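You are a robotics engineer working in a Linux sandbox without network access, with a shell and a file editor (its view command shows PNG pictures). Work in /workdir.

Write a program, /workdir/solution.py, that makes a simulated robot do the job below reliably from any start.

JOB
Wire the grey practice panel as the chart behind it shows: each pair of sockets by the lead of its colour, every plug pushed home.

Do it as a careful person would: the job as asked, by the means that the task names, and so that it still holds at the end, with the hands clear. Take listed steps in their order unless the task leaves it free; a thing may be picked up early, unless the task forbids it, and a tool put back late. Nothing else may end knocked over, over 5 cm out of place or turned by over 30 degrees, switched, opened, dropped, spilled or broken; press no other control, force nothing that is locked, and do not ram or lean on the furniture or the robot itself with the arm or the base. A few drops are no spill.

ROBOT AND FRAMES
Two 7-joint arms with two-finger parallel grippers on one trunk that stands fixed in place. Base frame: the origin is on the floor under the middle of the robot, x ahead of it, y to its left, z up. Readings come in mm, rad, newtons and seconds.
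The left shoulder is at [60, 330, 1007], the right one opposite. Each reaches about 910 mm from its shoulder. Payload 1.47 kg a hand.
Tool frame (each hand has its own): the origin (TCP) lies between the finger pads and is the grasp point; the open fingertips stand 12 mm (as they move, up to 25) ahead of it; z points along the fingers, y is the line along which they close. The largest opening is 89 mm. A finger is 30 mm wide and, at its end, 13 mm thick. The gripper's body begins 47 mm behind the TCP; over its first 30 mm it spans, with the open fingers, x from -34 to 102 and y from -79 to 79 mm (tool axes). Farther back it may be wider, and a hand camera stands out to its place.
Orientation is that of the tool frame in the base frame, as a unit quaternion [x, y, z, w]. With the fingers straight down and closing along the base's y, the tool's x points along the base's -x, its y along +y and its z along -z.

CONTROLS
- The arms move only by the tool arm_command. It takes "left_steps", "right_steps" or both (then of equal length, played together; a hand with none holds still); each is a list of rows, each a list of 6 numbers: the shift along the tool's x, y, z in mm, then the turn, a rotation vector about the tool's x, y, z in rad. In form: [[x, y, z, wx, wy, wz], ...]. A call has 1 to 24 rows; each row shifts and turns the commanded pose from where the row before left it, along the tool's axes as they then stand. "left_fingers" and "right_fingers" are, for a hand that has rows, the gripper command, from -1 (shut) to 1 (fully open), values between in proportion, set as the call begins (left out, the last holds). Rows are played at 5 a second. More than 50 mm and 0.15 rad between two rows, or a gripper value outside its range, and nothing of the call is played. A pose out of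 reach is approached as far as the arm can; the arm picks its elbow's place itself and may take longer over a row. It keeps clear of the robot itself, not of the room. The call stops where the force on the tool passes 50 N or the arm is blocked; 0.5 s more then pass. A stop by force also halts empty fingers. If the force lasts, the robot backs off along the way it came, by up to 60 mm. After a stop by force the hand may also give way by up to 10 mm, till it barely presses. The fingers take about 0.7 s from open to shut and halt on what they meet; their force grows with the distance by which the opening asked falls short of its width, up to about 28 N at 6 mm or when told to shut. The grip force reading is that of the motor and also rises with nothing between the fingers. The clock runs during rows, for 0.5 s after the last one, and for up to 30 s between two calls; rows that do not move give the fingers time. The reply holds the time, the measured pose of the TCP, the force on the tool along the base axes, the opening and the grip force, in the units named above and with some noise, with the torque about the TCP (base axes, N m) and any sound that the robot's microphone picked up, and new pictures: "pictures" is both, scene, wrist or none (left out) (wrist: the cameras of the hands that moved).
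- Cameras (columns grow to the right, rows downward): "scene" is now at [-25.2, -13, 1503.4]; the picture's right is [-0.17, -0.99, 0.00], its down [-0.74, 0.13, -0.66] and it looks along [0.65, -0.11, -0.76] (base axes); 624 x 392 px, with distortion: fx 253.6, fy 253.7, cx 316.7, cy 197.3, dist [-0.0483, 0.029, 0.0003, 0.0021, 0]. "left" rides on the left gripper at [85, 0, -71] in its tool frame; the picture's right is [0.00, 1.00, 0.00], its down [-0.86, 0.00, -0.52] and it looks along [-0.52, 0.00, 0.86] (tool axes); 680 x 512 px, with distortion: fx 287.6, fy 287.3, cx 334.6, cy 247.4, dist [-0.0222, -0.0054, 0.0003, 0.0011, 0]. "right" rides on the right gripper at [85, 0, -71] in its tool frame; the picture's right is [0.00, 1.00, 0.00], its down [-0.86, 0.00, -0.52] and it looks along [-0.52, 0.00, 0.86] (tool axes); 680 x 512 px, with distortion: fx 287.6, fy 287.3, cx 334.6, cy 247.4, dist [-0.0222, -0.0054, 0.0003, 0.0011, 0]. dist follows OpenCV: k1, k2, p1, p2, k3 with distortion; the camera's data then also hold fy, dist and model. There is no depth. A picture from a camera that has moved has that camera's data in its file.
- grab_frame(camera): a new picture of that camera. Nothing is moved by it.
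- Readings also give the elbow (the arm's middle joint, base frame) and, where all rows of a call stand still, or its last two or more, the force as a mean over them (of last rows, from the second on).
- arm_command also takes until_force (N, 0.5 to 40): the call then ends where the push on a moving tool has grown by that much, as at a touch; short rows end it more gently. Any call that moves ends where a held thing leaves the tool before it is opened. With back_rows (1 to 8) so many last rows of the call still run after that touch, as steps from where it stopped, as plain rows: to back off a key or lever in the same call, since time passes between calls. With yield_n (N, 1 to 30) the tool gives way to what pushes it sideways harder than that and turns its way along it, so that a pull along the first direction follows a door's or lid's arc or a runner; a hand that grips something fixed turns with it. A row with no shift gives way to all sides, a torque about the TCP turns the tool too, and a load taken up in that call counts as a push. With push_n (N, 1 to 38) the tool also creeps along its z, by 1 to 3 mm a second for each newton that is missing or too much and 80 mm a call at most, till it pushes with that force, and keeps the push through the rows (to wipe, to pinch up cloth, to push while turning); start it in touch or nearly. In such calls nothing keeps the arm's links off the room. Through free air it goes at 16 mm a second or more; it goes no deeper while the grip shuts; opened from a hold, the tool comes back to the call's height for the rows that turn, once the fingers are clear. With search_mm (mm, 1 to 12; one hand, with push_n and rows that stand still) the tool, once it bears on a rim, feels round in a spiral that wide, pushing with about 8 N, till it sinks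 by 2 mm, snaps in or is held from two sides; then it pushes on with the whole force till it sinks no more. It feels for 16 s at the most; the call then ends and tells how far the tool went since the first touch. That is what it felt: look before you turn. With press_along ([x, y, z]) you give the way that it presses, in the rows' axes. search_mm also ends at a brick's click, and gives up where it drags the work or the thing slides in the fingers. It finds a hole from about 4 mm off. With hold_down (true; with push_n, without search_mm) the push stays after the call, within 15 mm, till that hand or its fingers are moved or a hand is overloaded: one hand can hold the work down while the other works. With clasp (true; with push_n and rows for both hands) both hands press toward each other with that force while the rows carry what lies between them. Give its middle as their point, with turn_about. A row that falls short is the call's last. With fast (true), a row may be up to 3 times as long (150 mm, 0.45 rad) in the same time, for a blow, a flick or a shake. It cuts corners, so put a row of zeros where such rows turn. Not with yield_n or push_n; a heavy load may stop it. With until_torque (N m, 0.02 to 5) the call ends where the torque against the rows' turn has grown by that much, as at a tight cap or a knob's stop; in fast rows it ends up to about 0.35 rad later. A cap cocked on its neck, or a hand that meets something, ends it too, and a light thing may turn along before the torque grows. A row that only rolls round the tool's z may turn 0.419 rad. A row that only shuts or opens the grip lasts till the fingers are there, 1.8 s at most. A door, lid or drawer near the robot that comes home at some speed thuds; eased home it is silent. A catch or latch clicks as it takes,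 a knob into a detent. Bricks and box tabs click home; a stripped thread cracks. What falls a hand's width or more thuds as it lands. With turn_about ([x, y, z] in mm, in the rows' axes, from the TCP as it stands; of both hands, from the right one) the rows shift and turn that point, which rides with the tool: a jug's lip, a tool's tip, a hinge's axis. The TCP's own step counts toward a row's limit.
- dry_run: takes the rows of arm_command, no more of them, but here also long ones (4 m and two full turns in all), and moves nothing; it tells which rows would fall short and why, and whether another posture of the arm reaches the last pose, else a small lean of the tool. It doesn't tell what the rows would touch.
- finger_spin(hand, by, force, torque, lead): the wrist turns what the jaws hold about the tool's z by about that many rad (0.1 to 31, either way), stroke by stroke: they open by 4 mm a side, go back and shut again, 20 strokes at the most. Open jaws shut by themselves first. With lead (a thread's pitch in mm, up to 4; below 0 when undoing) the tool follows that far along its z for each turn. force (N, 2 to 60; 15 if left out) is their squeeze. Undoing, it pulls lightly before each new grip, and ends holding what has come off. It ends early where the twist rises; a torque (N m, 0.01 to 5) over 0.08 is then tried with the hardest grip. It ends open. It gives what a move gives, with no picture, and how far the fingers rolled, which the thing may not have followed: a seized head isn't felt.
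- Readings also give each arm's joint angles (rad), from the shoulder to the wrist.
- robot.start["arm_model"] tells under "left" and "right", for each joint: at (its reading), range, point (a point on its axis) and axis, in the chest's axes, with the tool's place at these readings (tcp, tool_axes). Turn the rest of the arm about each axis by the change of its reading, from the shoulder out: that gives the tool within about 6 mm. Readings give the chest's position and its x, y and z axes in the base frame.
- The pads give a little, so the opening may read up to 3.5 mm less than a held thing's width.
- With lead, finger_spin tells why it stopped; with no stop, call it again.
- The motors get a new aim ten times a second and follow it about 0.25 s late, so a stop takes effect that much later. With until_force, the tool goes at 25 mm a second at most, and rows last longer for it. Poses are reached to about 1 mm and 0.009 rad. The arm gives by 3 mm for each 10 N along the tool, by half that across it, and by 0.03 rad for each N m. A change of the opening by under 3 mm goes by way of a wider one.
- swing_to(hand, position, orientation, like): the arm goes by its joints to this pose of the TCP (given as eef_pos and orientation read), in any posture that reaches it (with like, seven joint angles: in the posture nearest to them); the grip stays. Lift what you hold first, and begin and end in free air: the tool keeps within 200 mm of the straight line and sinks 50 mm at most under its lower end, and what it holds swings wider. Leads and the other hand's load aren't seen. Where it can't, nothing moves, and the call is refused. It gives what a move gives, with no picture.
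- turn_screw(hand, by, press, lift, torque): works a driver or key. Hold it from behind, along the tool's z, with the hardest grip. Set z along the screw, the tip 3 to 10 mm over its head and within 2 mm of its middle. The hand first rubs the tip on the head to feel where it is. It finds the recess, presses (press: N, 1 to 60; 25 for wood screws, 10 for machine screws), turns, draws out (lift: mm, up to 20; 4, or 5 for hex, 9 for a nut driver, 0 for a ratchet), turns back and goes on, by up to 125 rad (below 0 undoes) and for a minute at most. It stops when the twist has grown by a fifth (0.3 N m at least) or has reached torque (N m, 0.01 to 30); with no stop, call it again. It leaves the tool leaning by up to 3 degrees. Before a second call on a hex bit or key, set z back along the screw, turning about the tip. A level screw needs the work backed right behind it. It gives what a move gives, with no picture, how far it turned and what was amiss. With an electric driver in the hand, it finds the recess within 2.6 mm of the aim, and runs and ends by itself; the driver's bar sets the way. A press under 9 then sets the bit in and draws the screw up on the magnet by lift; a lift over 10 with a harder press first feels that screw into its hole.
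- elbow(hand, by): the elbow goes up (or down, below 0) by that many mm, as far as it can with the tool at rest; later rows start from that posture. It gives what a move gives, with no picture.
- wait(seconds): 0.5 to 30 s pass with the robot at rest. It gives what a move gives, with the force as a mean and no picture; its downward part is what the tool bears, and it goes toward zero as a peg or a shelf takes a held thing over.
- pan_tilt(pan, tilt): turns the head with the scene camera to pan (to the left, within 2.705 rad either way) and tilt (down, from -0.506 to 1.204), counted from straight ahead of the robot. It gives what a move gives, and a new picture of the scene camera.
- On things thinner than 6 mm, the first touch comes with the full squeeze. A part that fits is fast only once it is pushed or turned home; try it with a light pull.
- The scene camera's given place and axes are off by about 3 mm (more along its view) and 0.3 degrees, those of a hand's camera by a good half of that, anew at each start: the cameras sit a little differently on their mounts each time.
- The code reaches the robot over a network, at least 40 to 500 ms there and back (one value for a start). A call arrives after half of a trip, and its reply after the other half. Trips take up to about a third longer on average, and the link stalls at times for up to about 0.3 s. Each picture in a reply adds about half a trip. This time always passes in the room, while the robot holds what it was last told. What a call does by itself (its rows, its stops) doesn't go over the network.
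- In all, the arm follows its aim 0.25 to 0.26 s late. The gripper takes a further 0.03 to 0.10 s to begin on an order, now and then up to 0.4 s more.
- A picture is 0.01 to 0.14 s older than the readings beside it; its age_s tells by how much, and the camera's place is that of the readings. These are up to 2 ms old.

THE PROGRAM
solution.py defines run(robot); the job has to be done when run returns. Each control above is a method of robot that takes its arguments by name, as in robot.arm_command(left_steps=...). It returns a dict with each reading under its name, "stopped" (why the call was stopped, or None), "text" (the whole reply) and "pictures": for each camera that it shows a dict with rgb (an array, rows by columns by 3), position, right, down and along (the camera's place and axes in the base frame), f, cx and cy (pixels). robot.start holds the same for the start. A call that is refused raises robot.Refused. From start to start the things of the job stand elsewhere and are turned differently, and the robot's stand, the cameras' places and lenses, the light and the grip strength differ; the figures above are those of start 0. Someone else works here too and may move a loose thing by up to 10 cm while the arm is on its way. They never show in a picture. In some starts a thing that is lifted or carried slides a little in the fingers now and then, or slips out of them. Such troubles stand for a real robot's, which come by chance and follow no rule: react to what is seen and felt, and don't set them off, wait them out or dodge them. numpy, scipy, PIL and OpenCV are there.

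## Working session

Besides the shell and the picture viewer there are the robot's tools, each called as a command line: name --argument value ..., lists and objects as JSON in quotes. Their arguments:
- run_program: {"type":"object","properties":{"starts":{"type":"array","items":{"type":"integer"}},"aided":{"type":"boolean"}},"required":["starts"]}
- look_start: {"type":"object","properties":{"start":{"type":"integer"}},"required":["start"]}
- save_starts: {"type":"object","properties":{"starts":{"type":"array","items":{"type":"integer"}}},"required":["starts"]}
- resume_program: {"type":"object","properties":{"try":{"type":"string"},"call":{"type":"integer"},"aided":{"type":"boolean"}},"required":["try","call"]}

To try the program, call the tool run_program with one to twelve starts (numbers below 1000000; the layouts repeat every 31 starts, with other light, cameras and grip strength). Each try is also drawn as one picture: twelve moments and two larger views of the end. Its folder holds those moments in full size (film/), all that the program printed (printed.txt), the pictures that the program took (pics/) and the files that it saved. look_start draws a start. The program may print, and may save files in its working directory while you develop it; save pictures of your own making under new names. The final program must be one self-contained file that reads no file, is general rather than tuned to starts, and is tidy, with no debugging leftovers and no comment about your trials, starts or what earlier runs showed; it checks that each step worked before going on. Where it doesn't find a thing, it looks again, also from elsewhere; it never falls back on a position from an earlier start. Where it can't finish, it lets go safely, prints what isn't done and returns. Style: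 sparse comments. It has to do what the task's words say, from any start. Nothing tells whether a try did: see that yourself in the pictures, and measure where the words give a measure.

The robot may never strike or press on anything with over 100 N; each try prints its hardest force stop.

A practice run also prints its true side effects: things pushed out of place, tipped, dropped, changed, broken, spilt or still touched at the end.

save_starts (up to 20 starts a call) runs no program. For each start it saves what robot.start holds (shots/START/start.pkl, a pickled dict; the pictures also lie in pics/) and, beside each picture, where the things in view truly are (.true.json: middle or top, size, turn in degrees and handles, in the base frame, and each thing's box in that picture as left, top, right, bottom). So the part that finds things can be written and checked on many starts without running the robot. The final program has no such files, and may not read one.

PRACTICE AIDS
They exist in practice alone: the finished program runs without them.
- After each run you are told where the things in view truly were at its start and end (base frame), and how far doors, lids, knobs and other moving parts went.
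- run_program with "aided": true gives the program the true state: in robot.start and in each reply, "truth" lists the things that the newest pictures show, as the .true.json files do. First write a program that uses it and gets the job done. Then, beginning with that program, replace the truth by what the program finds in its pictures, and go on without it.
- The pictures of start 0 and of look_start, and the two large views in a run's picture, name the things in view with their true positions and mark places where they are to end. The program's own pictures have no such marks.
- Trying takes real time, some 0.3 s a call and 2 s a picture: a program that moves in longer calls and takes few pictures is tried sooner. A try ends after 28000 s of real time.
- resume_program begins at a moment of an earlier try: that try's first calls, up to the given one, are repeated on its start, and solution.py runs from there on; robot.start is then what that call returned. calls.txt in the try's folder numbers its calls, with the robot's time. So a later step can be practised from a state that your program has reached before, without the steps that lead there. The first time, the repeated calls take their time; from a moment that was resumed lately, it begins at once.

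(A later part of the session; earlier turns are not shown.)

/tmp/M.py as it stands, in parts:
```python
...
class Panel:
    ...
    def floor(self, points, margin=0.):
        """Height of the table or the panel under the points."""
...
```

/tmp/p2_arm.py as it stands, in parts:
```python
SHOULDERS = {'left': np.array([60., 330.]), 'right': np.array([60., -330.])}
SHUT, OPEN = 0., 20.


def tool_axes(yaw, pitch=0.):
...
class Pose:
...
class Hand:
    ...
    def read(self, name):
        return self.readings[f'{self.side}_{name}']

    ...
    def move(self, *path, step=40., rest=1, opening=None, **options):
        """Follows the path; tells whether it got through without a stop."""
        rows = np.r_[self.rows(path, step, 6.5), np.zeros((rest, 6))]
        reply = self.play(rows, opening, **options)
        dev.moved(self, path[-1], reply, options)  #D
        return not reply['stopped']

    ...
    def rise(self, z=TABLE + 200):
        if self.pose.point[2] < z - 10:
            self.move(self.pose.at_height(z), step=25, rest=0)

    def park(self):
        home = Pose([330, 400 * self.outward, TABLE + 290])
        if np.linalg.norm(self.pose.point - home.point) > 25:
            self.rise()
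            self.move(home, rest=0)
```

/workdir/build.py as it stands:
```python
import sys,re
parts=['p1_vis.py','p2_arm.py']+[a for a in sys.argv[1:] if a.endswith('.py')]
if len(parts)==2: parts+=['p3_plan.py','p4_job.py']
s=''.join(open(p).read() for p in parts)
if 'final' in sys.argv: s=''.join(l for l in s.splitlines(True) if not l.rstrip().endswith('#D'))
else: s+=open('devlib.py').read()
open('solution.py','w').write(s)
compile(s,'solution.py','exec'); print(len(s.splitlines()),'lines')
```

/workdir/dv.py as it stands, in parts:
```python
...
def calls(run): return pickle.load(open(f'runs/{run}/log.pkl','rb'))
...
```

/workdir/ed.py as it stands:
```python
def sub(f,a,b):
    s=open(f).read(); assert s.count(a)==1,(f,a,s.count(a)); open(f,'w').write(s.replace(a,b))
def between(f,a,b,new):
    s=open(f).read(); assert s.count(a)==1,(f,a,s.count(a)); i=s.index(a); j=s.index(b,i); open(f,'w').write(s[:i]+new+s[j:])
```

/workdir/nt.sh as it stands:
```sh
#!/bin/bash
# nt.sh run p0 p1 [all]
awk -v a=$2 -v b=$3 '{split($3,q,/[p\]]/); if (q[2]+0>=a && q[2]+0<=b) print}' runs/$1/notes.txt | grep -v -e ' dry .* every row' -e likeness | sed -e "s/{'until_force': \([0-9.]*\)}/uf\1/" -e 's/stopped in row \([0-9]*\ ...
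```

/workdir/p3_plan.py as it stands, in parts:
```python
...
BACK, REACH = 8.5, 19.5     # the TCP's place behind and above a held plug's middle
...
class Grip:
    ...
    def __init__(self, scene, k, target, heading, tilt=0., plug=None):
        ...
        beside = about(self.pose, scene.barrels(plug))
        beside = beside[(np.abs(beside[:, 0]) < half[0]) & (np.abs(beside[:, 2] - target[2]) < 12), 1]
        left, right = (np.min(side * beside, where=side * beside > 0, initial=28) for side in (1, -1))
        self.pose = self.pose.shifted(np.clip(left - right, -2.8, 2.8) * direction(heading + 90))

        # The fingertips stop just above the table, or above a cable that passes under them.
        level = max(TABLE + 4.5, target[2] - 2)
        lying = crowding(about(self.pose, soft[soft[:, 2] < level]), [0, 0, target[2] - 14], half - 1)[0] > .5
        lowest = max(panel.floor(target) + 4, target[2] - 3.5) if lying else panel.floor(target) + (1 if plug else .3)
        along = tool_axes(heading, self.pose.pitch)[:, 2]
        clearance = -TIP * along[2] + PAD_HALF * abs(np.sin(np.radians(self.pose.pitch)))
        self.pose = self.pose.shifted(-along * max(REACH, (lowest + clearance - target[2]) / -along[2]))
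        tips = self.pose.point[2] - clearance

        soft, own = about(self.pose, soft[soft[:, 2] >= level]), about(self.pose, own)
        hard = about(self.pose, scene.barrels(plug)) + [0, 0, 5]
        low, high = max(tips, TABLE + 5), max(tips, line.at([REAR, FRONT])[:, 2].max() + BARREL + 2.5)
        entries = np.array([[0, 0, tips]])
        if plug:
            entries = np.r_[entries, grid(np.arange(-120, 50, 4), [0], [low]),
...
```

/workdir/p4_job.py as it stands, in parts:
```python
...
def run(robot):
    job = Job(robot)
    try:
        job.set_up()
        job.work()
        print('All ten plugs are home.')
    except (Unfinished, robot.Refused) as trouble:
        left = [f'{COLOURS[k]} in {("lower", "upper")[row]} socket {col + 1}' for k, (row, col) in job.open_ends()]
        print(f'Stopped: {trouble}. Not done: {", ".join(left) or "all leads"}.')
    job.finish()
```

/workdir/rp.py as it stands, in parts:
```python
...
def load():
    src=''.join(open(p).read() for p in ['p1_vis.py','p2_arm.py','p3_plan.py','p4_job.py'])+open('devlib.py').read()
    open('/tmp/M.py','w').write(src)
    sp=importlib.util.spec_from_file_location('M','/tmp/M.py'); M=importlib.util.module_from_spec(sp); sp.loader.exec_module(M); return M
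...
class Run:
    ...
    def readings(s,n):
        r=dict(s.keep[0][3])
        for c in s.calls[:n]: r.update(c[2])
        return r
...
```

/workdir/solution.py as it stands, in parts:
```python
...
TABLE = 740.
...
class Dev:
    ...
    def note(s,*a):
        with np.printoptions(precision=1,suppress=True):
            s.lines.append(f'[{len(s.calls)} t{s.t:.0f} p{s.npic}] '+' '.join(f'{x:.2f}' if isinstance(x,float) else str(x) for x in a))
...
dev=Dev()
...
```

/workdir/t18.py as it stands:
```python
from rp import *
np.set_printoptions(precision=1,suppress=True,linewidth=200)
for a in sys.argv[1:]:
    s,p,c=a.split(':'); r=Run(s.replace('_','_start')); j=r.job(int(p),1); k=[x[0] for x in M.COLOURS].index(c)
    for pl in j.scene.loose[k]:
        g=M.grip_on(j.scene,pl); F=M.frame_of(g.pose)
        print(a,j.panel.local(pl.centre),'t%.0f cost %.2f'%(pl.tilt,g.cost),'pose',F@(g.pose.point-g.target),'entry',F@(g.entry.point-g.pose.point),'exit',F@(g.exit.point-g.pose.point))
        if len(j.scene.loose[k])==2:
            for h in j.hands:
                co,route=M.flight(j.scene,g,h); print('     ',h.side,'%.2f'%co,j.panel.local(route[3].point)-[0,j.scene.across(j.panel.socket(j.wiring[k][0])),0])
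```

```bash
cd /workdir && python3 - <<'EOF'
from ed import *
sub('p3_plan.py','''        lowest = max(panel.floor(target) + 4, target[2] - 3.5) if lying else panel.floor(target) + (1 if plug else .3)
''','''        lowest = panel.floor(target) + (1 if plug else .3)
''')
sub('p3_plan.py','''-along * max(REACH, (lowest''','''-along * max(REACH + 2.8 * lying, (lowest''')
EOF
python3 t18.py 014_15:36:r 014_18:32:y 014_0:18:y 014_3:28:r 014_25:28:y 014_6:65:g; python3 build.py; sed -n '/def carry(/,/def spot_for/p' p4_job.py; ./nt.sh 014_start0 70 92 | grep -v -e '  loose' | cut -c1-200
```

```text
014_15:36:r [-212.5  -54.9   10. ] t2 cost 0.15 pose [-0.7  0.  22.3] entry [0. 0. 0.] exit [0. 0. 1.]
014_18:32:y [-226.8 -121.     9.4] t1 cost 0.15 pose [-0.3  0.  22.3] entry [0. 0. 0.] exit [0. 0. 1.]
014_0:18:y [-210.4 -114.7    8.1] t-3 cost 0.72 pose [ 0.   0.  22.3] entry [12.  -0.   1.2] exit [12.  -0.   2.2]
014_3:28:r [-217.2  -24.5   10.3] t-19 cost 0.19 pose [ 7.2  0.  21.1] entry [0. 0. 0.] exit [0. 0. 1.]
014_25:28:y [-220.5 -122.7    9.6] t-18 cost 0.15 pose [ 6.9 -0.  21.2] entry [0. 0. 0.] exit [0. 0. 1.]
014_6:65:g [-219.   184.2    9.7] t-17 cost 0.15 pose [ 6.5  0.  21.3] entry [0. 0. 0.] exit [0. 0. 1.]
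1559 lines
    def carry(self, grip, *path):
        """Draws the held lead out and along the path. Where it catches, it is brought back."""
        hand = self.hand
        height = max(CARRY, grip.pose.point[2] + 40)
        lifted = Pose([*grip.exit.point[:2], height], grip.exit.yaw)
        clear = lifted.shifted(-max(self.panel.local(lifted.point)[0] + 60, 0) * self.panel.axes[0])
        force = min(PULL + sum(k == grip.colour for k, _ in self.failures) / 2, 7)
        hand.move(hand.pose.shifted(2.5 * UP), rest=0)
        start = [pose.at_height(max(pose.point[2], hand.pose.point[2])) for pose in (grip.over, grip.exit)]
        if all(self.pull(pose, force) or self.pull(pose, force) for pose in [*start, lifted, clear, *path]):
            return True
        if self.holds():
            here = hand.pose
            if np.linalg.norm((here.point - grip.exit.point)[:2]) > 30 and here.point[2] > height - 45:
                level = max(height, here.point[2])
                hand.move(*(pose.at_height(level) for pose in (here, clear, lifted)), rest=0, until_force=PULL + 3)
            hand.move(Pose([*hand.pose.point[:2], grip.pose.point[2]], hand.pose.yaw, grip.pose.pitch),
                      rest=0, until_force=LIGHT)
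        return False

    def pull(self, pose, force):
        hand = self.hand
        there = np.linalg.norm(pose.point - hand.pose.point) < 2.5 and abs(pose.yaw - hand.pose.yaw) < 5
        return self.holds() and (there or hand.move(pose, rest=0, until_force=force)) and self.holds()

    def holds(self):
        return self.hand.read('grip_width') > .8

    def spot_for(self, grip, socket, reach):
[401 p70] SURVEY [ 713.5 -151.9 740. ] 2.67 seated 00:0.3/-0.6/0.86 12:-0.1/-1.1/0.74 03:-0.1/0.1/0.70 10:0.3/-0.7/0.73 01:nan/-0.3/0.72 14:-0.1/-0.6/0.66
[401 p70] loose g(-102,-180,5.9 h2 t0 0.82) g(-103,-145,5.8 h2 t0 0.82) b(-79,205,6.2 h20 t0 0.91) b(-92,232,6.8 h24 t0 0.85)
[401 p70] order gb []
[402 p70] mv l [ 330. 400. 1030.] 0 err [ 8.7 -48.8 5.9] -4.7 F [-0.7 0.5 -1. ] w 0.10 stopped in row 2 (left hand): the arm was blocked (forearm on somethin ['the left forearm leant on something, up 
[403 p70] MOVE green (0, 2) right direct plug 0.01 [-111.6 -145.6 6.5] yaw 3 [(-185, -158), (-145, 215), (-155, 26)]
[406 p71] closer [0. 0.1 0. ] turn 0.02 pitch 0.00 cost 0.00 0.00 entry [0. 0. 0.] exit [0. 0. 1.] z 766.00 0.83
[410 p71] width 12.90
[410 p71] side [ 0. -32. 0.] reach 21.20
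[413 p71] dangle [('g', [9.0, 0.0, -20.0], 91), ('g', [-58.0, -24.0, -314.0], 4)]
[419 p72] hold [1.1 0.6 0.2] tilt 0.62 score 0.74 rims 15 [ 0.5 -1.4 0. ]
[420 p72] mv r [ 641. -155.3 792.2] 3 err [-14.9 -2.5 -1.5] 0.1 F [ 0. 1. -2.9] w 12.90 13.00 STOP r16
[420 p72] push 1.04 [22. -1.8 -1.5]
[429 p75] SURVEY [ 713.4 -153.1 740. ] 2.73 seated 00:0.0/-0.6/0.83 12:-0.1/-1.3/0.75 03:0.1/-0.4/0.81 10:-0.1/-0.3/0.67 01:nan/-0.8/0.64 14:0.3/-1.2/0.62 02:nan/-1.4/0.65
[429 p75] loose g(-209,179,7.0 h98 t0 0.81) b(-91,234,6.2 h23 t0 0.89) b(-78,207,6.1 h20 t0 0.88)
[429 p75] order gb [('b', 234, {'g': 0.3}), ('b', 207, {'g': 0.3})]
[430 p75] mv l [ 330. 400. 1030.] 0 err [ 8.8 -46.5 6.5] -4.7 F [-0.7 0.1 0.1] w 0.10 stopped in row 2 (left hand): the arm was blocked (forearm on somethin ['the left forearm leant on something, up t
[431 p75] MOVE green (1, 1) right shift cable 1.48 [-203.4 130. 8.7] yaw -78 []
[434 p76] closer [ 2. -10.3 1.4] turn -0.81 pitch 0.00 cost 0.02 0.03 entry [0. 0. 0.] exit [0. 0. 1.] z 769.64 None
[439 p76] width 2.70
[439 p76] spot [-159.7 70.2 0. ] -79.13
[450 p79] SURVEY [ 713.4 -152.8 740. ] 2.66 seated 00:0.2/-0.8/0.82 12:-0.3/-1.6/0.73 03:0.0/-0.8/0.79 10:-0.0/-0.9/0.71 01:nan/-0.8/0.64 14:0.3/-1.2/0.78 02:-0.0/-0.7/0.82
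[450 p79] loose g(-170,128,6.5 h105 t0 0.79) b(-79,206,6.4 h20 t0 0.89) b(-92,234,6.5 h24 t0 0.88)
[450 p79] order gb []
[451 p79] mv l [ 330. 400. 1030.] 0 err [ 7.8 -43.8 6.8] -4.7 F [0.1 0.1 0.1] w 0.10 stopped in row 2 (left hand): the arm was blocked; the commanded pose ['the left forearm leant on something, up to 
[452 p79] MOVE green (1, 1) right direct plug 0.58 [-168.9 119.7 6.5] yaw -254 []
[456 p80] closer [0.1 0.1 0. ] turn 0.07 pitch 0.00 cost 0.00 0.00 entry [0. 0. 0.] exit [0. 0. 1.] z 766.00 0.80
[460 p80] width 12.90
[460 p80] side [0. 0. 0.] reach 20.30
[466 p81] hold [ 0.8 0.8 -0.2] tilt -0.60 score 0.73 rims 47 [ 0.3 -0.3 -0. ]
[468 p81] mv r [702.9 -88.3 857.3] 3 err [-14.9 -0.5 -0.9] 0.1 F [ 0. -0.6 -3.3] w 12.90 13.00 STOP r16
[468 p81] push 0.87 [22.1 0.2 -0.9]
[477 p84] SURVEY [ 713.2 -153.2 740. ] 2.80 seated 00:0.0/-1.1/0.85 12:-0.1/-1.3/0.76 03:0.2/-0.7/0.78 10:-0.3/-1.1/0.60 01:nan/-0.4/0.63 14:0.3/-0.4/0.59 02:nan/-0.0/0.55 11:0.0/-0.8/0.73
[477 p84] loose b(-78,207,6.0 h20 t0 0.90) b(-91,235,6.2 h23 t0 0.90)
[477 p84] order b []
[478 p84] mv l [ 330. 400. 1030.] 0 err [ 8.1 -42.9 6.2] -5.1 F [ 0.8 -0.3 0.5] w 0.10 stopped in row 2 (left hand): the arm was blocked (forearm on somethin ['the left forearm leant on something, up 
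[479 p84] dry right right hand would fall short: row 11, 12 (row 11: joint 7 at its end (1 is at the shoulder); short by 132.0 mm and 0.0 rad; another posture of the arm 
[480 p84] mv l [ 330. 400. 1030.] 0 err [ 6.5 -41.2 5.8] -5.1 F [-0.8 -0.4 0.7] w 0.10 stopped in row 2 (left hand): the arm was blocked (forearm on somethin ['the left forearm leant on something, up 
[481 p84] dry right right hand would fall short: row 11, 12 (row 11: joint 7 at its end (1 is at the shoulder); short by 132.0 mm and 0.0 rad; another posture of the arm 
[482 p84] mv l [ 330. 400. 1030.] 0 err [ 5.6 -40.1 5.8] -5.3 F [ 0.6 0.3 -0.4] w 0.10 stopped in row 2 (left hand): the arm was blocked (forearm on somethin ['the left forearm leant on something, up 
[483 p84] MOVE blue (0, 4) right shift plug 1.14 [-86.6 205. 6.5] yaw 20 []
[486 p85] closer [0.1 0. 0. ] turn -0.24 pitch 0.00 cost 0.00 0.00 entry [0. 0. 0.] exit [0. 0. 1.] z 766.00 0.91
[492 p85] width 12.90
[492 p85] spot [-167.7 -121.2 0. ] 0.33
[503 p88] SURVEY [ 713. -151.9 740. ] 2.61 seated 00:0.2/-1.1/0.84 12:-0.1/-2.0/0.70 03:-0.1/-0.8/0.67 10:0.1/-2.2/0.73 01:nan/-1.0/0.62 14:0.1/-0.8/0.64 02:-0.3/-1.2/0.84 11:0.0/-2.6/0.78
[503 p88] loose b(-157,-125,5.5 h-13 t0 0.90) b(-180,55,6.0 h54 t0 0.88)
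[503 p88] order b []
[504 p88] mv l [ 330. 400. 1030.] 0 err [ 4.7 -37.3 5.6] -5.3 F [-0.4 0.2 1. ] w 0.10 stopped in row 2 (left hand): the arm was blocked (forearm on somethin ['the left forearm leant on something, up t
[505 p88] dry right right hand would fall short: row 11, 12 (row 11: joint 3, 7 at its end (1 is at the shoulder); short by 111.0 mm and 0.0 rad; another posture of the a
[506 p88] mv l [ 330. 400. 1030.] 0 err [ 3.9 -35.5 5.1] -4.8 F [ 0.1 -0.6 0.1] w 0.10 stopped in row 1 (left hand): the arm was blocked; the commanded pose ['the left forearm leant on something, up t
[507 p88] dry right right hand would fall short: row 1, 2, 3, 4, 5, 6, 7, 8, 9, 13, 14 (row 1: joint 3, 7 at its end (1 is at the shoulder); short by 71.0 mm and 0.384 ra
[508 p88] mv l [ 330. 400. 1030.] 0 err [ 3.2 -30.9 4.4] -4.4 F [ 0.6 -0.9 0.9] w 0.10 stopped in row 1 (left hand): the arm was blocked (forearm on somethin ['the left forearm leant on something, up 
[509 p88] MOVE blue (0, 4) right shift plug 1.13 [-166.1 -123.2 6.5] yaw -14 []
[512 p89] closer [ 0. -0. 0.] turn -0.05 pitch 0.00 cost 0.00 0.00 entry [0. 0. 0.] exit [0. 0. 1.] z 766.00 0.91
[518 p89] width 12.60
[518 p89] spot [-169.1 -171.3 0. ] 0.33
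[529 p92] SURVEY [ 713.7 -151.7 740. ] 2.70 seated 00:0.2/-0.6/0.83 12:-0.1/-0.7/0.71 03:-0.0/0.1/0.65 10:0.2/-0.6/0.68 01:nan/-0.1/0.57 14:-0.2/0.1/0.61 02:-0.2/-0.1/0.79 11:0.2/-1.7/0.74
[529 p92] loose b(-149,-157,6.2 h-21 t0 0.89) b(-187,32,6.9 h58 t0 0.88)
[529 p92] order b []
[530 p92] mv l [ 330. 400. 1030.] 0 err [ 2.3 -28.8 4.5] -4.2 F [ 0.9 0.2 -0.2] w 0.10 stopped in row 1 (left hand): the arm was blocked (forearm on somethin ['the left forearm leant on something, up 
[531 p92] dry right right hand would fall short: row 11, 12 (row 11: joint 3, 7 at its end (1 is at the shoulder); short by 120.0 mm and 0.0 rad; another posture of the a
[532 p92] mv l [ 330. 400. 1030.] 0 err [ 2.8 -26.2 4.4] -3.9 F [0.2 0.4 0.2] w 0.10 stopped in row 1 (left hand): the arm was blocked (forearm on somethin ['the left forearm leant on something, up to
[533 p92] MOVE blue (0, 4) right direct plug 0.60 [-191.9 25.8 6.5] yaw -302 [(-204, -35), (-144, 82), (-154, -105)]
```

```bash
cd /workdir && grep -c -e 'blocked' -e leant runs/01[234]_*/notes.txt | grep -v ':0'; cat > bl.py <<'EOF'
from dv import *
import sys,glob,re,numpy as np
np.set_printoptions(precision=2,suppress=True,linewidth=200)
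for d in sorted(glob.glob(f'runs/{sys.argv[1]}_*')):
    c,keep=calls(d[5:]); n=0
    for i,x in enumerate(c):
        t=x[2].get('text','')
        if 'blocked' in t or 'leant' in t or 'leaning' in t:
            n+=1
            if n>2: continue
            side='left' if 'left_steps' in x[1] else 'right'
            print(d[5:],i,[l for l in t.split('\n') if 'blocked' in l or 'lean' in l]); print('   ',x[2][side+'_eef_pos'],x[2][side+'_elbow'],x[2][side+'_joint angles'])
EOF
python3 bl.py 014; python3 bl.py 012; ls runs/014_start0; tail -20 runs/014_start0/calls.txt | cut -c1-200
```

```text
runs/012_start0/notes.txt:153
runs/013_start0/notes.txt:5
runs/014_start0/notes.txt:231
runs/014_start12/notes.txt:1
014_start0 23 ['the left forearm leant on something, up to 31 N', 'stopped in row 13 (left hand): the arm was blocked (forearm on something outside); the commanded pose is now the measured one']
    [372.9, 291.9, 1044.9] [4.0, 563.4, 1188.5] [1.213, -1.068, -0.656, 2.449, -0.721, 1.494, -2.339]
014_start0 30 ['the left forearm leant on something, up to 36 N', 'stopped in row 3 (left hand): the arm was blocked (forearm on something outside); the commanded pose is now the measured one']
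    [363.4, 317.8, 1041.9] [-3.4, 568.8, 1175.1] [1.173, -1.107, -0.67, 2.442, -0.71, 1.559, -2.4]
014_start12 377 ['the left forearm leant on something, up to 26 N', 'stopped in row 13 (left hand): the arm was blocked (forearm on something outside); the commanded pose is now the measured one']
    [373.7, 312.8, 1018.6] [52.1, 571.9, 1182.7] [-1.768, 1.051, 2.292, 2.328, -0.705, 1.662, -2.351]
012_start0 23 ['the left forearm leant on something, up to 32 N', 'stopped in row 13 (left hand): the arm was blocked (forearm on something outside); the commanded pose is now the measured one']
    [368.1, 293.9, 1046.8] [4.6, 563.5, 1183.7] [1.21, -1.072, -0.646, 2.445, -0.709, 1.517, -2.337]
012_start0 30 ['the left forearm leant on something, up to 38 N', 'stopped in row 3 (left hand): the arm was blocked (forearm on something outside); the commanded pose is now the measured one']
    [359.4, 319.7, 1043.4] [-5.1, 568.7, 1173.2] [1.169, -1.11, -0.661, 2.438, -0.703, 1.58, -2.403]
calls.txt
film
film.png
log.pkl
notes.txt
pics
printed.txt
solution.py
612 1378.3 s grab_frame
613 1381.2 s arm_command
614 1381.2 s grab_frame
615 1383.7 s arm_command
616 1383.8 s grab_frame
617 1385.8 s arm_command
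618 1385.9 s grab_frame
619 1389.0 s arm_command
620 1389.1 s grab_frame
621 1391.6 s arm_command
622 1391.6 s grab_frame
623 1393.7 s arm_command
624 1393.8 s grab_frame
625 1396.7 s arm_command
626 1396.8 s grab_frame
627 1399.2 s arm_command
628 1399.3 s grab_frame
629 1401.4 s arm_command
630 1401.4 s grab_frame
631 1405.3 s arm_command
```

View /workdir/runs/014_start0/film.png

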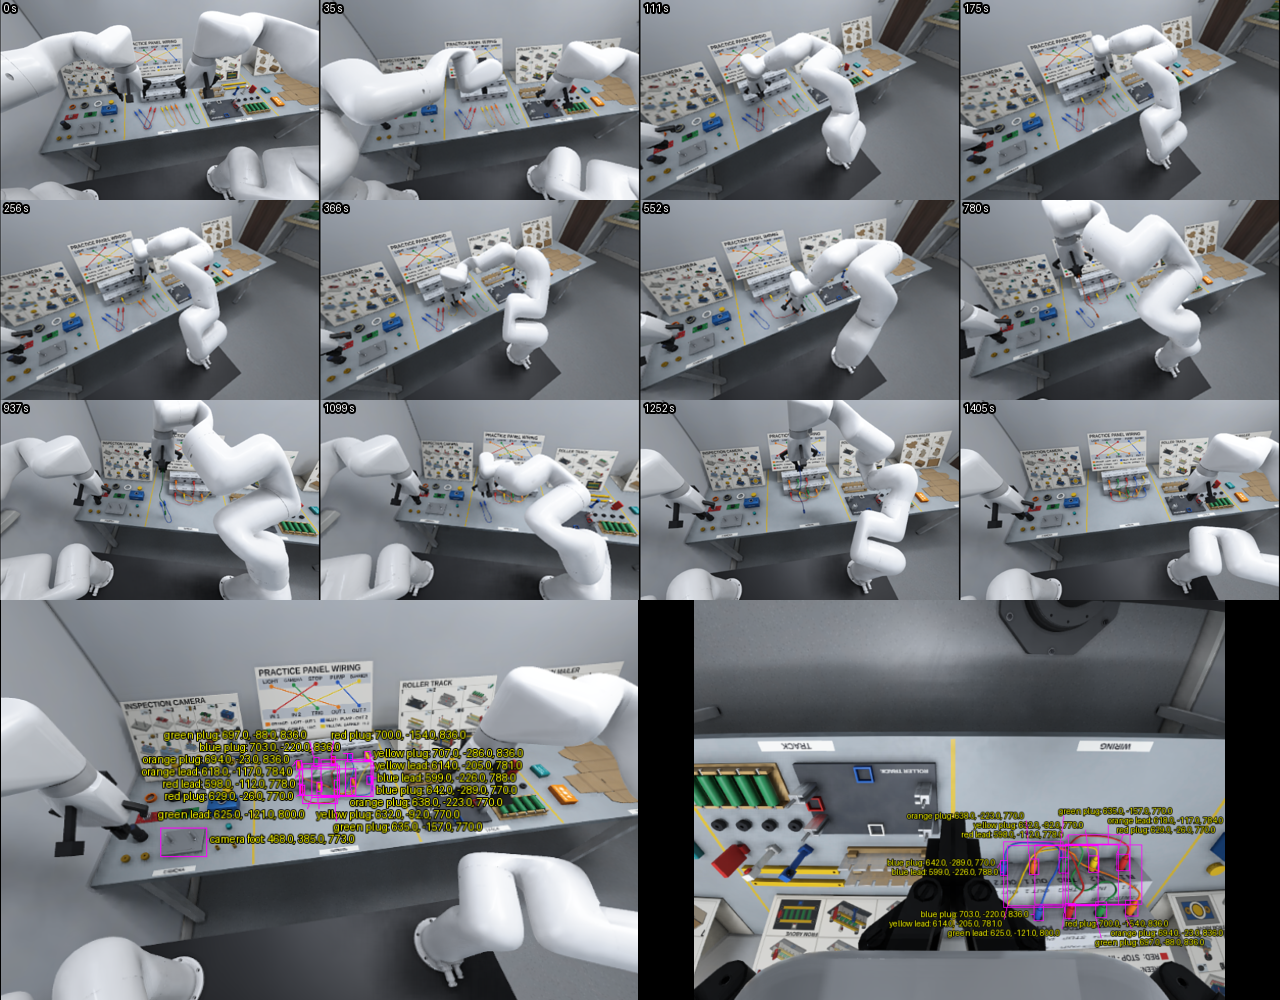

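```bash
cd /workdir && ls runs/014_start0/film shots | head -60; python3 - <<'EOF'
import cv2,numpy as np
ims=[cv2.resize(cv2.imread(f'shots/{s}/pics/000_scene.png'),None,fx=.42,fy=.42,interpolation=cv2.INTER_AREA) for s in range(31)]
for s,im in enumerate(ims): cv2.putText(im,str(s),(3,14),0,.5,(0,255,255),1)
ims+= [ims[0]*0]*5
cv2.imwrite('v/b.png',np.vstack([np.hstack(ims[i:i+6]) for i in range(0,36,6)]))
EOF
```

```text
runs/014_start0/film:
00_0s.png
01_35s.png
02_111s.png
03_175s.png
04_256s.png
05_366s.png
06_552s.png
07_780s.png
08_937s.png
09_1099s.png
10_1252s.png
11_1405s.png

shots:
0
1
10
11
12
13
14
15
16
17
18
19
2
20
21
22
23
24
25
26
27
28
29
3
30
4
5
6
7
8
9
```

View /workdir/v/b.png

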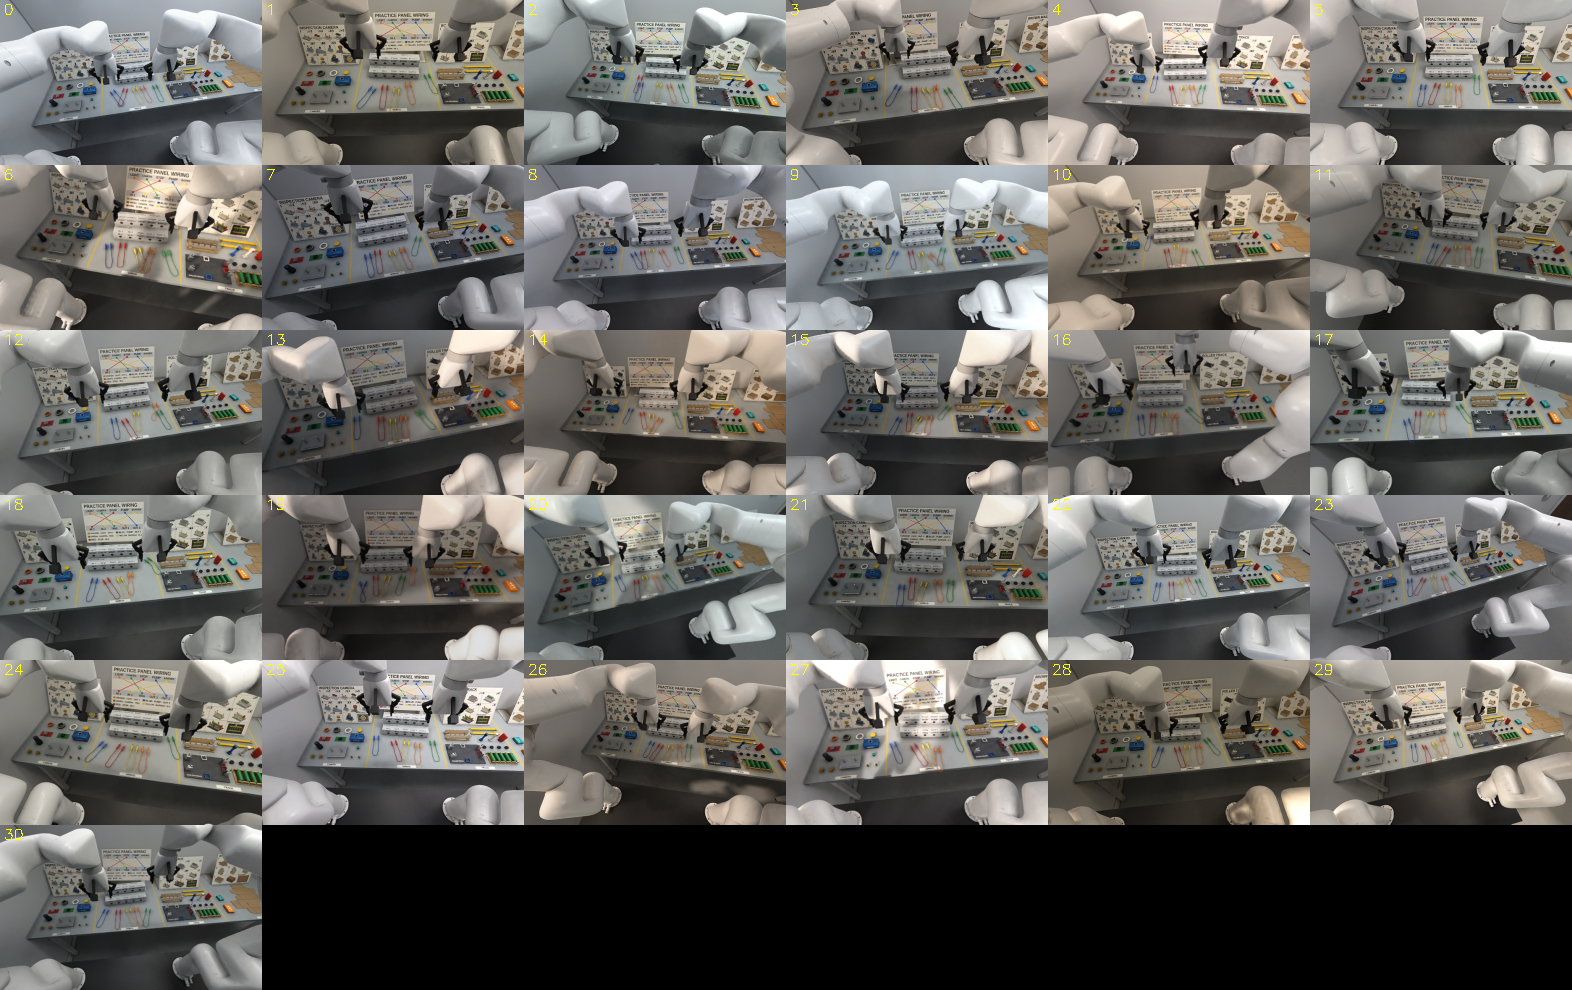

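```bash
cd /workdir && cat > el.py <<'EOF'
from dv import *
import sys,glob,re,numpy as np
np.set_printoptions(precision=0,suppress=True,linewidth=220)
for run in sys.argv[1:]:
  for d in sorted(glob.glob(f'runs/{run}_*'),key=lambda d:int(d.split('start')[1])):
    c,keep=calls(d[5:]); sc=[k for k in keep if k[0]=='scene']
    if not sc: continue
    rec=sc[0][3]
    tp=[round(float(p[1])) for p,n in rec['tapes']]
    E=np.array([[*x[2]['left_elbow'],*x[2]['left_eef_pos']] for x in c if 'left_steps' in x[1] and 'left_elbow' in x[2]])
    Rr=np.array([[*x[2]['right_elbow'],*x[2]['right_eef_pos']] for x in c if 'right_steps' in x[1] and 'right_elbow' in x[2]])
    work=E[np.linalg.norm(E[:,3:]-[330,400,1030],axis=1)>130]
    print(d[5:].ljust(12),'panel y %4.0f'%rec['panel'][1],'tapes',tp,'start',np.array(keep[0][3]['left_elbow']),'max',E[E[:,1].argmax()],'work',work[work[:,1].argmax()],'zmin %.0f %.0f'%(E[:,2].min(),Rr[:,2].min()),'R',Rr[:,1].min().round())
EOF
python3 el.py 014 012; python3 - <<'EOF'
import json,numpy as np,pickle
for s in range(31):
    T=json.load(open(f'/workdir/shots/{s}/pics/000_scene.true.json'))['things']
    st=pickle.load(open(f'/workdir/shots/{s}/start.pkl','rb'))
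    print(s,[(t['name'],t['centre'][:2],t.get('yaw')) for t in T if 'panel' in t['name'] or 'camera foot' in t['name']],st['left_elbow'],st['left_eef_pos'],np.round(st['left_joint angles'],1))
EOF
```

```text
014_start0   panel y -151 tapes [-404, 155] start [  68.  323. 1304.] max [  -3.  569. 1175.  363.  318. 1042.] work [ 122.  247. 1287.  481.  -55.  956.] zmin 1172 1008 R -593.0
014_start2   panel y  -12 tapes [-246, 305] start [  24.  435. 1281.] max [  72.  514. 1238.  355.  156.  963.] work [  72.  514. 1238.  355.  156.  963.] zmin 1144 1157 R -482.0
014_start3   panel y -161 tapes [-399, 155] start [ 155.  281. 1286.] max [ -86.  469. 1227.  330.  400. 1031.] work [  83.  313. 1304.  376.  -28.  960.] zmin 1078 1141 R -539.0
014_start4   panel y    9 tapes [-254, 301] start [  84.  478. 1266.] max [ -40.  564. 1161.  331.  400. 1030.] work [  76.  468. 1270.  392.  143.  960.] zmin 1078 1107 R -584.0
014_start6   panel y   71 tapes [-200, 351] start [  86.  484. 1261.] max [ -32.  573. 1151.  335.  403. 1029.] work [ -22.  566. 1168.  338.  267.  958.] zmin 1151 1188 R -472.0
014_start9   panel y  -99 tapes [-349, 202] start [  47.  364. 1301.] max [ -85.  480. 1219.  330.  401. 1031.] work [ 298.  416. 1167.  359.   -9.  960.] zmin 1088 1142 R -589.0
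014_start12  panel y  -79 tapes [-399, 156] start [  37.  352. 1304.] max [  52.  572. 1183.  374.  313. 1019.] work [  96.  333. 1302.  414.   15.  961.] zmin 1076 1099 R -527.0
014_start14  panel y   35 tapes [-199, 356] start [  77.  519. 1235.] max [  25.  613. 1091.  330.  404. 1035.] work [ 189.  587. 1082.  418.  213.  960.] zmin 1037 1102 R -472.0
014_start15  panel y   50 tapes [-249, 305] start [  20.  394. 1294.] max [ -37.  572. 1149.  328.  403. 1027.] work [ 146.  473. 1253.  455.  139.  958.] zmin 1113 1085 R -502.0
014_start18  panel y   61 tapes [-250, 305] start [  21.  455. 1274.] max [  50.  540. 1221.  420.  244.  959.] work [  50.  540. 1221.  420.  244.  959.] zmin 1116 1058 R -595.0
014_start25  panel y  -67 tapes [-350, 205] start [  64.  332. 1304.] max [ -88.  474. 1226.  330.  401. 1032.] work [  70.  383. 1300.  372.   48.  959.] zmin 1098 1117 R -523.0
014_start29  panel y  -15 tapes [-349, 206] start [  45.  367. 1301.] max [ -84.  478. 1222.  332.  401. 1028.] work [  66.  413. 1292.  401.  109.  957.] zmin 1161 1127 R -543.0
012_start0   panel y -151 tapes [-404, 155] start [  68.  323. 1304.] max [  -5.  569. 1173.  359.  320. 1043.] work [ 122.  247. 1284.  482.  -55.  958.] zmin 1170 1100 R -536.0
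012_start1   panel y   -8 tapes [-303, 256] start [  50.  360. 1301.] max [ -52.  550. 1170.  330.  400. 1030.] work [  57.  407. 1295.  414.  104.  960.] zmin 1146 1140 R -559.0
012_start2   panel y  -13 tapes [-250, 305] start [  24.  435. 1281.] max [ -76.  513. 1199.  328.  399. 1031.] work [  32.  447. 1278.  416.  191.  960.] zmin 1122 1108 R -536.0
012_start3   panel y -161 tapes [-399, 156] start [ 155.  281. 1286.] max [ -91.  431. 1243.  332.  400. 1031.] work [ 102.  287. 1296.  442.  -13.  960.] zmin 1092 1134 R -592.0
012_start4   panel y   10 tapes [-253, 305] start [  84.  478. 1266.] max [ -29.  577. 1145.  331.  399. 1031.] work [ 170.  507. 1220.  456.  150.  959.] zmin 1070 1123 R -531.0
012_start5   panel y  -27 tapes [-294, 252] start [  38.  377. 1303.] max [ -18.  590. 1129.  331.  398. 1026.] work [ 146.  493. 1239.  404.  116.  959.] zmin 1129 1045 R -624.0
012_start6   panel y   72 tapes [-200, 355] start [  86.  484. 1261.] max [ -39.  569. 1156.  328.  400. 1032.] work [ 102.  534. 1219.  401.  162.  958.] zmin 1126 1106 R -553.0
012_start7   panel y  -44 tapes [-350, 205] start [  58.  329. 1306.] max [ -86.  473. 1224.  330.  400. 1030.] work [  68.  361. 1302.  409.   48.  960.] zmin 1070 1159 R -568.0
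012_start8   panel y  -12 tapes [-299, 255] start [  33.  353. 1301.] max [ -87.  475. 1222.  330.  400. 1028.] work [  84.  350. 1303.  474.   91.  960.] zmin 1079 1094 R -487.0
012_start9   panel y  -99 tapes [-353, 202] start [  47.  364. 1301.] max [ -85.  482. 1217.  330.  401. 1030.] work [  75.  331. 1305.  422.   43.  961.] zmin 1160 1158 R -553.0
012_start10  panel y  -11 tapes [-300, 251] start [  29.  374. 1298.] max [  56.  623. 1058.  330.  402. 1030.] work [ 204.  567. 1118.  463.  196.  958.] zmin 1058 1065 R -555.0
012_start12  panel y  -80 tapes [-399, 156] start [  37.  352. 1304.] max [ -86.  470. 1224.  331.  400. 1029.] work [  97.  302. 1300.  466.   16.  962.] zmin 1063 1135 R -522.0
0 [] [68.5, 322.6, 1304.3] [388.9, 44.1, 1083.4] [ 0.6 -0.1  0.1  1.9  0.   1.4 -2.4]
1 [] [49.6, 360.4, 1300.6] [377.1, 105.9, 1143.1] [ 0.9 -0.3 -0.2  1.8 -0.1  1.6 -2.5]
2 [('practice panel', [637.0, -11.0], -89.0)] [24.1, 435.4, 1281.3] [345.2, 185.0, 1140.9] [ 1.  -0.6 -0.4  2.  -0.2  1.7 -2.4]
3 [('practice panel', [657.0, -163.0], -91.0)] [154.6, 281.1, 1286.0] [491.5, 20.8, 1059.1] [ 0.3  0.2  0.4  1.6 -0.1  1.4 -2.5]
4 [] [84.3, 478.0, 1265.9] [412.3, 210.4, 1060.5] [ 1.5 -0.6 -0.8  2.1 -0.5  1.5 -2.4]
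5 [] [37.9, 377.0, 1303.3] [370.5, 126.3, 1132.5] [ 0.9 -0.4 -0.3  1.9 -0.1  1.6 -2.5]
6 [] [86.0, 483.8, 1261.4] [409.2, 216.3, 1077.9] [ 1.5 -0.7 -0.8  2.1 -0.5  1.6 -2.4]
7 [] [57.8, 328.8, 1305.7] [383.8, 77.3, 1157.5] [ 0.6 -0.2  0.   1.7  0.   1.6 -2.5]
8 [] [33.2, 353.2, 1301.3] [377.8, 102.9, 1080.9] [ 0.7 -0.3 -0.1  2.  -0.   1.4 -2.5]
9 [] [46.9, 364.2, 1300.8] [380.3, 93.2, 1067.5] [ 0.9 -0.3 -0.2  2.  -0.1  1.4 -2.5]
10 [] [29.2, 373.5, 1297.6] [418.0, 199.0, 1067.4] [ 0.7 -0.3 -0.3  2.1 -0.1  1.4 -2.7]
11 [('practice panel', [626.0, 14.0], -89.0)] [40.8, 379.1, 1297.8] [373.3, 117.9, 1091.4] [ 0.9 -0.3 -0.3  2.  -0.1  1.5 -2.5]
12 [] [37.0, 351.6, 1303.7] [378.3, 101.6, 1120.2] [ 0.7 -0.3 -0.   1.9 -0.   1.5 -2.5]
13 [] [47.5, 365.6, 1302.2] [379.3, 97.2, 1069.2] [ 0.9 -0.3 -0.2  2.  -0.1  1.4 -2.5]
14 [] [76.7, 518.8, 1234.8] [373.3, 273.8, 1149.3] [ 1.5 -0.8 -0.7  1.9 -0.5  1.9 -2.4]
15 [] [19.7, 393.5, 1293.5] [362.2, 149.2, 1113.4] [ 0.8 -0.4 -0.2  2.  -0.1  1.5 -2.5]
16 [('practice panel', [634.0, 92.0], -94.0)] [20.4, 481.8, 1258.8] [322.8, 221.7, 1138.0] [ 1.2 -0.7 -0.4  2.1 -0.3  1.7 -2.4]
17 [('practice panel', [642.0, 94.0], -95.0)] [7.1, 476.5, 1257.8] [314.8, 232.2, 1164.1] [ 1.1 -0.7 -0.4  2.  -0.3  1.8 -2.4]
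18 [] [21.1, 455.0, 1274.4] [342.6, 189.6, 1118.3] [ 1.1 -0.6 -0.4  2.1 -0.2  1.6 -2.4]
19 [] [32.6, 432.5, 1284.4] [351.7, 172.4, 1144.3] [ 1.1 -0.5 -0.4  2.  -0.2  1.7 -2.4]
20 [('practice panel', [686.0, -75.0], -93.0)] [50.6, 339.6, 1304.7] [382.2, 85.4, 1144.9] [ 0.7 -0.2 -0.1  1.8 -0.   1.6 -2.5]
21 [] [28.6, 365.9, 1299.2] [370.4, 127.4, 1129.2] [ 0.7 -0.3 -0.1  1.9 -0.   1.6 -2.5]
22 [] [58.5, 329.2, 1308.0] [384.9, 72.2, 1150.7] [ 0.6 -0.2  0.1  1.7  0.   1.6 -2.5]
23 [] [50.9, 340.8, 1305.4] [379.5, 96.8, 1163.9] [ 0.7 -0.2 -0.   1.7 -0.   1.7 -2.5]
24 [] [78.3, 501.5, 1249.4] [398.6, 235.3, 1088.5] [ 1.5 -0.7 -0.8  2.1 -0.5  1.6 -2.4]
25 [] [64.5, 331.8, 1304.3] [384.8, 72.6, 1155.7] [ 0.8 -0.2 -0.1  1.7 -0.   1.6 -2.5]
26 [] [54.0, 392.5, 1299.0] [373.9, 116.3, 1108.5] [ 1.1 -0.4 -0.4  2.  -0.1  1.5 -2.4]
27 [] [52.9, 356.4, 1304.1] [381.4, 88.5, 1108.2] [ 0.9 -0.3 -0.2  1.9 -0.   1.5 -2.5]
28 [] [69.7, 324.1, 1301.8] [389.4, 40.6, 1081.9] [ 0.8 -0.1 -0.   1.9 -0.   1.4 -2.4]
29 [] [45.1, 367.2, 1300.6] [374.2, 115.4, 1152.6] [ 0.9 -0.3 -0.2  1.8 -0.1  1.6 -2.5]
30 [] [27.9, 361.1, 1301.7] [374.0, 116.1, 1108.8] [ 0.7 -0.3 -0.1  2.  -0.   1.5 -2.5]
```

```bash
cd /workdir && python3 - <<'EOF'
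from ed import *
between('p2_arm.py','''    def park(self):''','''            self.move(home, rest=0)''','''    def raise_elbow(self):
        """Brings back an elbow that has drifted outward, where a wall may stand."""
        _, y, z = self.read('elbow')
        if self.outward * (y - SHOULDERS[self.side][1]) > 70:
            self.readings.update(self.robot.elbow(hand=self.side, by=ELBOW_UP - z))
            dev.note('  elbow', self.side, y, z, self.read('elbow'), self.read('joint angles'))  #D

    def park(self):
        home = Pose([330, 400 * self.outward, TABLE + 290])
        if np.linalg.norm(self.pose.point - home.point) > 25:
            self.rise()
            for pose in (Pose((self.pose.point + home.point) / 2), home):
                self.raise_elbow()
                self.move(pose, rest=0)
            self.raise_elbow()
''')
sub('p2_arm.py','''            self.raise_elbow()
            self.move(home, rest=0)''','''            self.raise_elbow()''')
sub('p2_arm.py','SHUT, OPEN = 0., 20.\n','SHUT, OPEN = 0., 20.\nELBOW_UP = 1310.\n')
sub('p4_job.py','''        hand = self.hand
        shift = max(''','''        hand = self.hand
        hand.raise_elbow()
        shift = max(''')
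sub('p4_job.py','''    except (Unfinished, robot.Refused) as trouble:''','''    except Exception as trouble:
        import traceback; dev.note(traceback.format_exc())  #D''')
EOF
tail -25 p2_arm.py; python3 build.py; sed -i 's/^        job.work()/        job.survey(0); job.use(job.hands[0]); job.survey(100); job.survey(170); job.use(job.hands[1]); job.survey(-100)/' solution.py; grep -n "job.survey(0)" solution.py
```

```text
                    max(self.read('grip_width'), 0), self.mount)

    def look_from(self, pose, opening=SHUT):
        self.move(pose, rest=3, opening=opening)
        return self.look()

    def rise(self, z=TABLE + 200):
        if self.pose.point[2] < z - 10:
            self.move(self.pose.at_height(z), step=25, rest=0)

    def raise_elbow(self):
        """Brings back an elbow that has drifted outward, where a wall may stand."""
        _, y, z = self.read('elbow')
        if self.outward * (y - SHOULDERS[self.side][1]) > 70:
            self.readings.update(self.robot.elbow(hand=self.side, by=ELBOW_UP - z))
            dev.note('  elbow', self.side, y, z, self.read('elbow'), self.read('joint angles'))  #D

    def park(self):
        home = Pose([330, 400 * self.outward, TABLE + 290])
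        if np.linalg.norm(self.pose.point - home.point) > 25:
            self.rise()
            for pose in (Pose((self.pose.point + home.point) / 2), home):
                self.raise_elbow()
                self.move(pose, rest=0)
            self.raise_elbow()
1572 lines
1533:        job.survey(0); job.use(job.hands[0]); job.survey(100); job.survey(170); job.use(job.hands[1]); job.survey(-100)
```

run_program --starts '[0,14,12]' --aided true

```text
start 0: the program ran to its end; ended at 105 s after 68 calls; force stops 0; side effects: none; picture: runs/015_start0/film.png
truly, at the start (base frame, mm): blue lead middle [466.0, 16.0, 744.0]; blue plug middle [545.0, 76.0, 746.0], turned -64.0 degrees; blue plug middle [562.0, 45.0, 747.0], turned -62.0 degrees; red lead middle [470.0, -9.0, 744.0]; red plug middle [567.0, -32.0, 746.0], turned -112.0 degrees; red plug middle [555.0, -63.0, 746.0], turned -112.0 degrees; yellow lead middle [459.0, -153.0, 743.0]; yellow plug middle [551.0, -116.0, 746.0], turned -78.0 degrees; yellow plug middle [559.0, -150.0, 746.0], turned -78.0 degrees; orange lead middle [462.0, -224.0, 743.0]; orange plug middle [556.0, -189.0, 746.0], turned -80.0 degrees; orange plug middle [562.0, -224.0, 746.0], turned -80.0 degrees; green lead middle [455.0, -329.0, 743.0]; green plug middle [552.0, -305.0, 746.0], turned -87.0 degrees; green plug middle [554.0, -340.0, 746.0], turned -87.0 degrees; brass spacer middle [428.0, 215.0, 749.0], turned -90.0 degrees
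truly, at the end (base frame, mm): blue lead middle [466.0, 16.0, 744.0]; blue plug middle [545.0, 76.0, 746.0], turned -64.0 degrees; blue plug middle [562.0, 45.0, 747.0], turned -62.0 degrees; red lead middle [470.0, -9.0, 744.0]; red plug middle [567.0, -32.0, 746.0], turned -112.0 degrees; red plug middle [555.0, -63.0, 746.0], turned -112.0 degrees; yellow lead middle [459.0, -153.0, 743.0]; yellow plug middle [551.0, -116.0, 746.0], turned -78.0 degrees; yellow plug middle [559.0, -150.0, 746.0], turned -78.0 degrees; orange lead middle [462.0, -224.0, 743.0]; orange plug middle [556.0, -189.0, 746.0], turned -80.0 degrees; orange plug middle [562.0, -224.0, 746.0], turned -80.0 degrees; green lead middle [455.0, -329.0, 743.0]; green plug middle [552.0, -305.0, 746.0], turned -87.0 degrees; green plug middle [554.0, -340.0, 746.0], turned -87.0 degrees; camera foot middle [468.0, 385.0, 773.0], turned -90.0 degrees
All ten plugs are home.

start 14: the program ran to its end; ended at 97 s after 62 calls; force stops 0; side effects: none; picture: runs/015_start14/film.png
truly, at the start (base frame, mm): blue lead middle [504.0, 306.0, 743.0]; blue plug middle [604.0, 310.0, 746.0], turned -98.0 degrees; blue plug middle [599.0, 275.0, 746.0], turned -98.0 degrees; red lead middle [467.0, 149.0, 743.0]; red plug middle [556.0, 195.0, 746.0], turned -73.0 degrees; red plug middle [567.0, 161.0, 746.0], turned -73.0 degrees; yellow lead middle [448.0, 87.0, 744.0]; yellow plug middle [548.0, 105.0, 747.0], turned -87.0 degrees; yellow plug middle [544.0, 72.0, 747.0], turned -87.0 degrees; orange lead middle [413.0, 56.0, 743.0]; orange plug middle [510.0, 32.0, 747.0], turned -112.0 degrees; orange plug middle [495.0, 0.0, 746.0], turned -117.0 degrees; green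 lead middle [485.0, -150.0, 743.0]; green plug middle [576.0, -108.0, 746.0], turned -75.0 degrees; green plug middle [584.0, -142.0, 746.0], turned -75.0 degrees; brass spacer middle [428.0, 415.0, 749.0], turned -90.0 degrees
truly, at the end (base frame, mm): blue lead middle [504.0, 306.0, 743.0]; blue plug middle [604.0, 310.0, 746.0], turned -98.0 degrees; blue plug middle [599.0, 275.0, 746.0], turned -98.0 degrees; red lead middle [467.0, 149.0, 743.0]; red plug middle [556.0, 195.0, 746.0], turned -73.0 degrees; red plug middle [567.0, 161.0, 746.0], turned -73.0 degrees; yellow lead middle [448.0, 87.0, 744.0]; yellow plug middle [548.0, 105.0, 747.0], turned -87.0 degrees; yellow plug middle [544.0, 72.0, 747.0], turned -87.0 degrees; orange lead middle [413.0, 56.0, 743.0]; orange plug middle [510.0, 32.0, 747.0], turned -112.0 degrees; orange plug middle [495.0, 0.0, 746.0], turned -117.0 degrees; green lead middle [485.0, -150.0, 743.0]; green plug middle [576.0, -108.0, 746.0], turned -75.0 degrees; green plug middle [584.0, -142.0, 746.0], turned -75.0 degrees; brass spacer middle [428.0, 415.0, 749.0], turned -90.0 degrees
All ten plugs are home.

start 12: the program ran to its end; ended at 91 s after 61 calls; force stops 0; side effects: none; picture: runs/015_start12/film.png
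truly, at the start (base frame, mm): blue lead middle [440.0, 26.0, 743.0]; blue plug middle [536.0, 53.0, 746.0], turned -84.0 degrees; blue plug middle [539.0, 18.0, 746.0], turned -84.0 degrees; red lead middle [420.0, -75.0, 743.0]; red plug middle [508.0, -27.0, 746.0], turned -71.0 degrees; red plug middle [519.0, -60.0, 746.0], turned -71.0 degrees; yellow lead middle [475.0, -132.0, 743.0]; yellow plug middle [575.0, -120.0, 746.0], turned -93.0 degrees; yellow plug middle [573.0, -155.0, 746.0], turned -93.0 degrees; orange lead middle [545.0, -282.0, 743.0]; orange plug middle [632.0, -292.0, 746.0], turned -87.0 degrees; orange plug middle [634.0, -327.0, 746.0], turned -87.0 degrees; green lead middle [455.0, -335.0, 743.0]; green plug middle [550.0, -302.0, 746.0], turned -81.0 degrees; green plug middle [555.0, -337.0, 746.0], turned -81.0 degrees; brass spacer middle [428.0, 215.0, 749.0], turned -90.0 degrees
truly, at the end (base frame, mm): blue lead middle [440.0, 26.0, 743.0]; blue plug middle [536.0, 53.0, 746.0], turned -84.0 degrees; blue plug middle [539.0, 18.0, 746.0], turned -84.0 degrees; red lead middle [420.0, -75.0, 743.0]; red plug middle [508.0, -27.0, 746.0], turned -71.0 degrees; red plug middle [519.0, -60.0, 746.0], turned -71.0 degrees; yellow lead middle [475.0, -132.0, 743.0]; yellow plug middle [575.0, -120.0, 746.0], turned -93.0 degrees; yellow plug middle [573.0, -155.0, 746.0], turned -93.0 degrees; orange lead middle [545.0, -282.0, 743.0]; orange plug middle [632.0, -292.0, 746.0], turned -87.0 degrees; orange plug middle [634.0, -327.0, 746.0], turned -87.0 degrees; green lead middle [455.0, -335.0, 743.0]; green plug middle [550.0, -302.0, 746.0], turned -81.0 degrees; green plug middle [555.0, -337.0, 746.0], turned -81.0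 degrees; camera foot middle [468.0, 385.0, 773.0], turned -90.0 degrees
All ten plugs are home.
```

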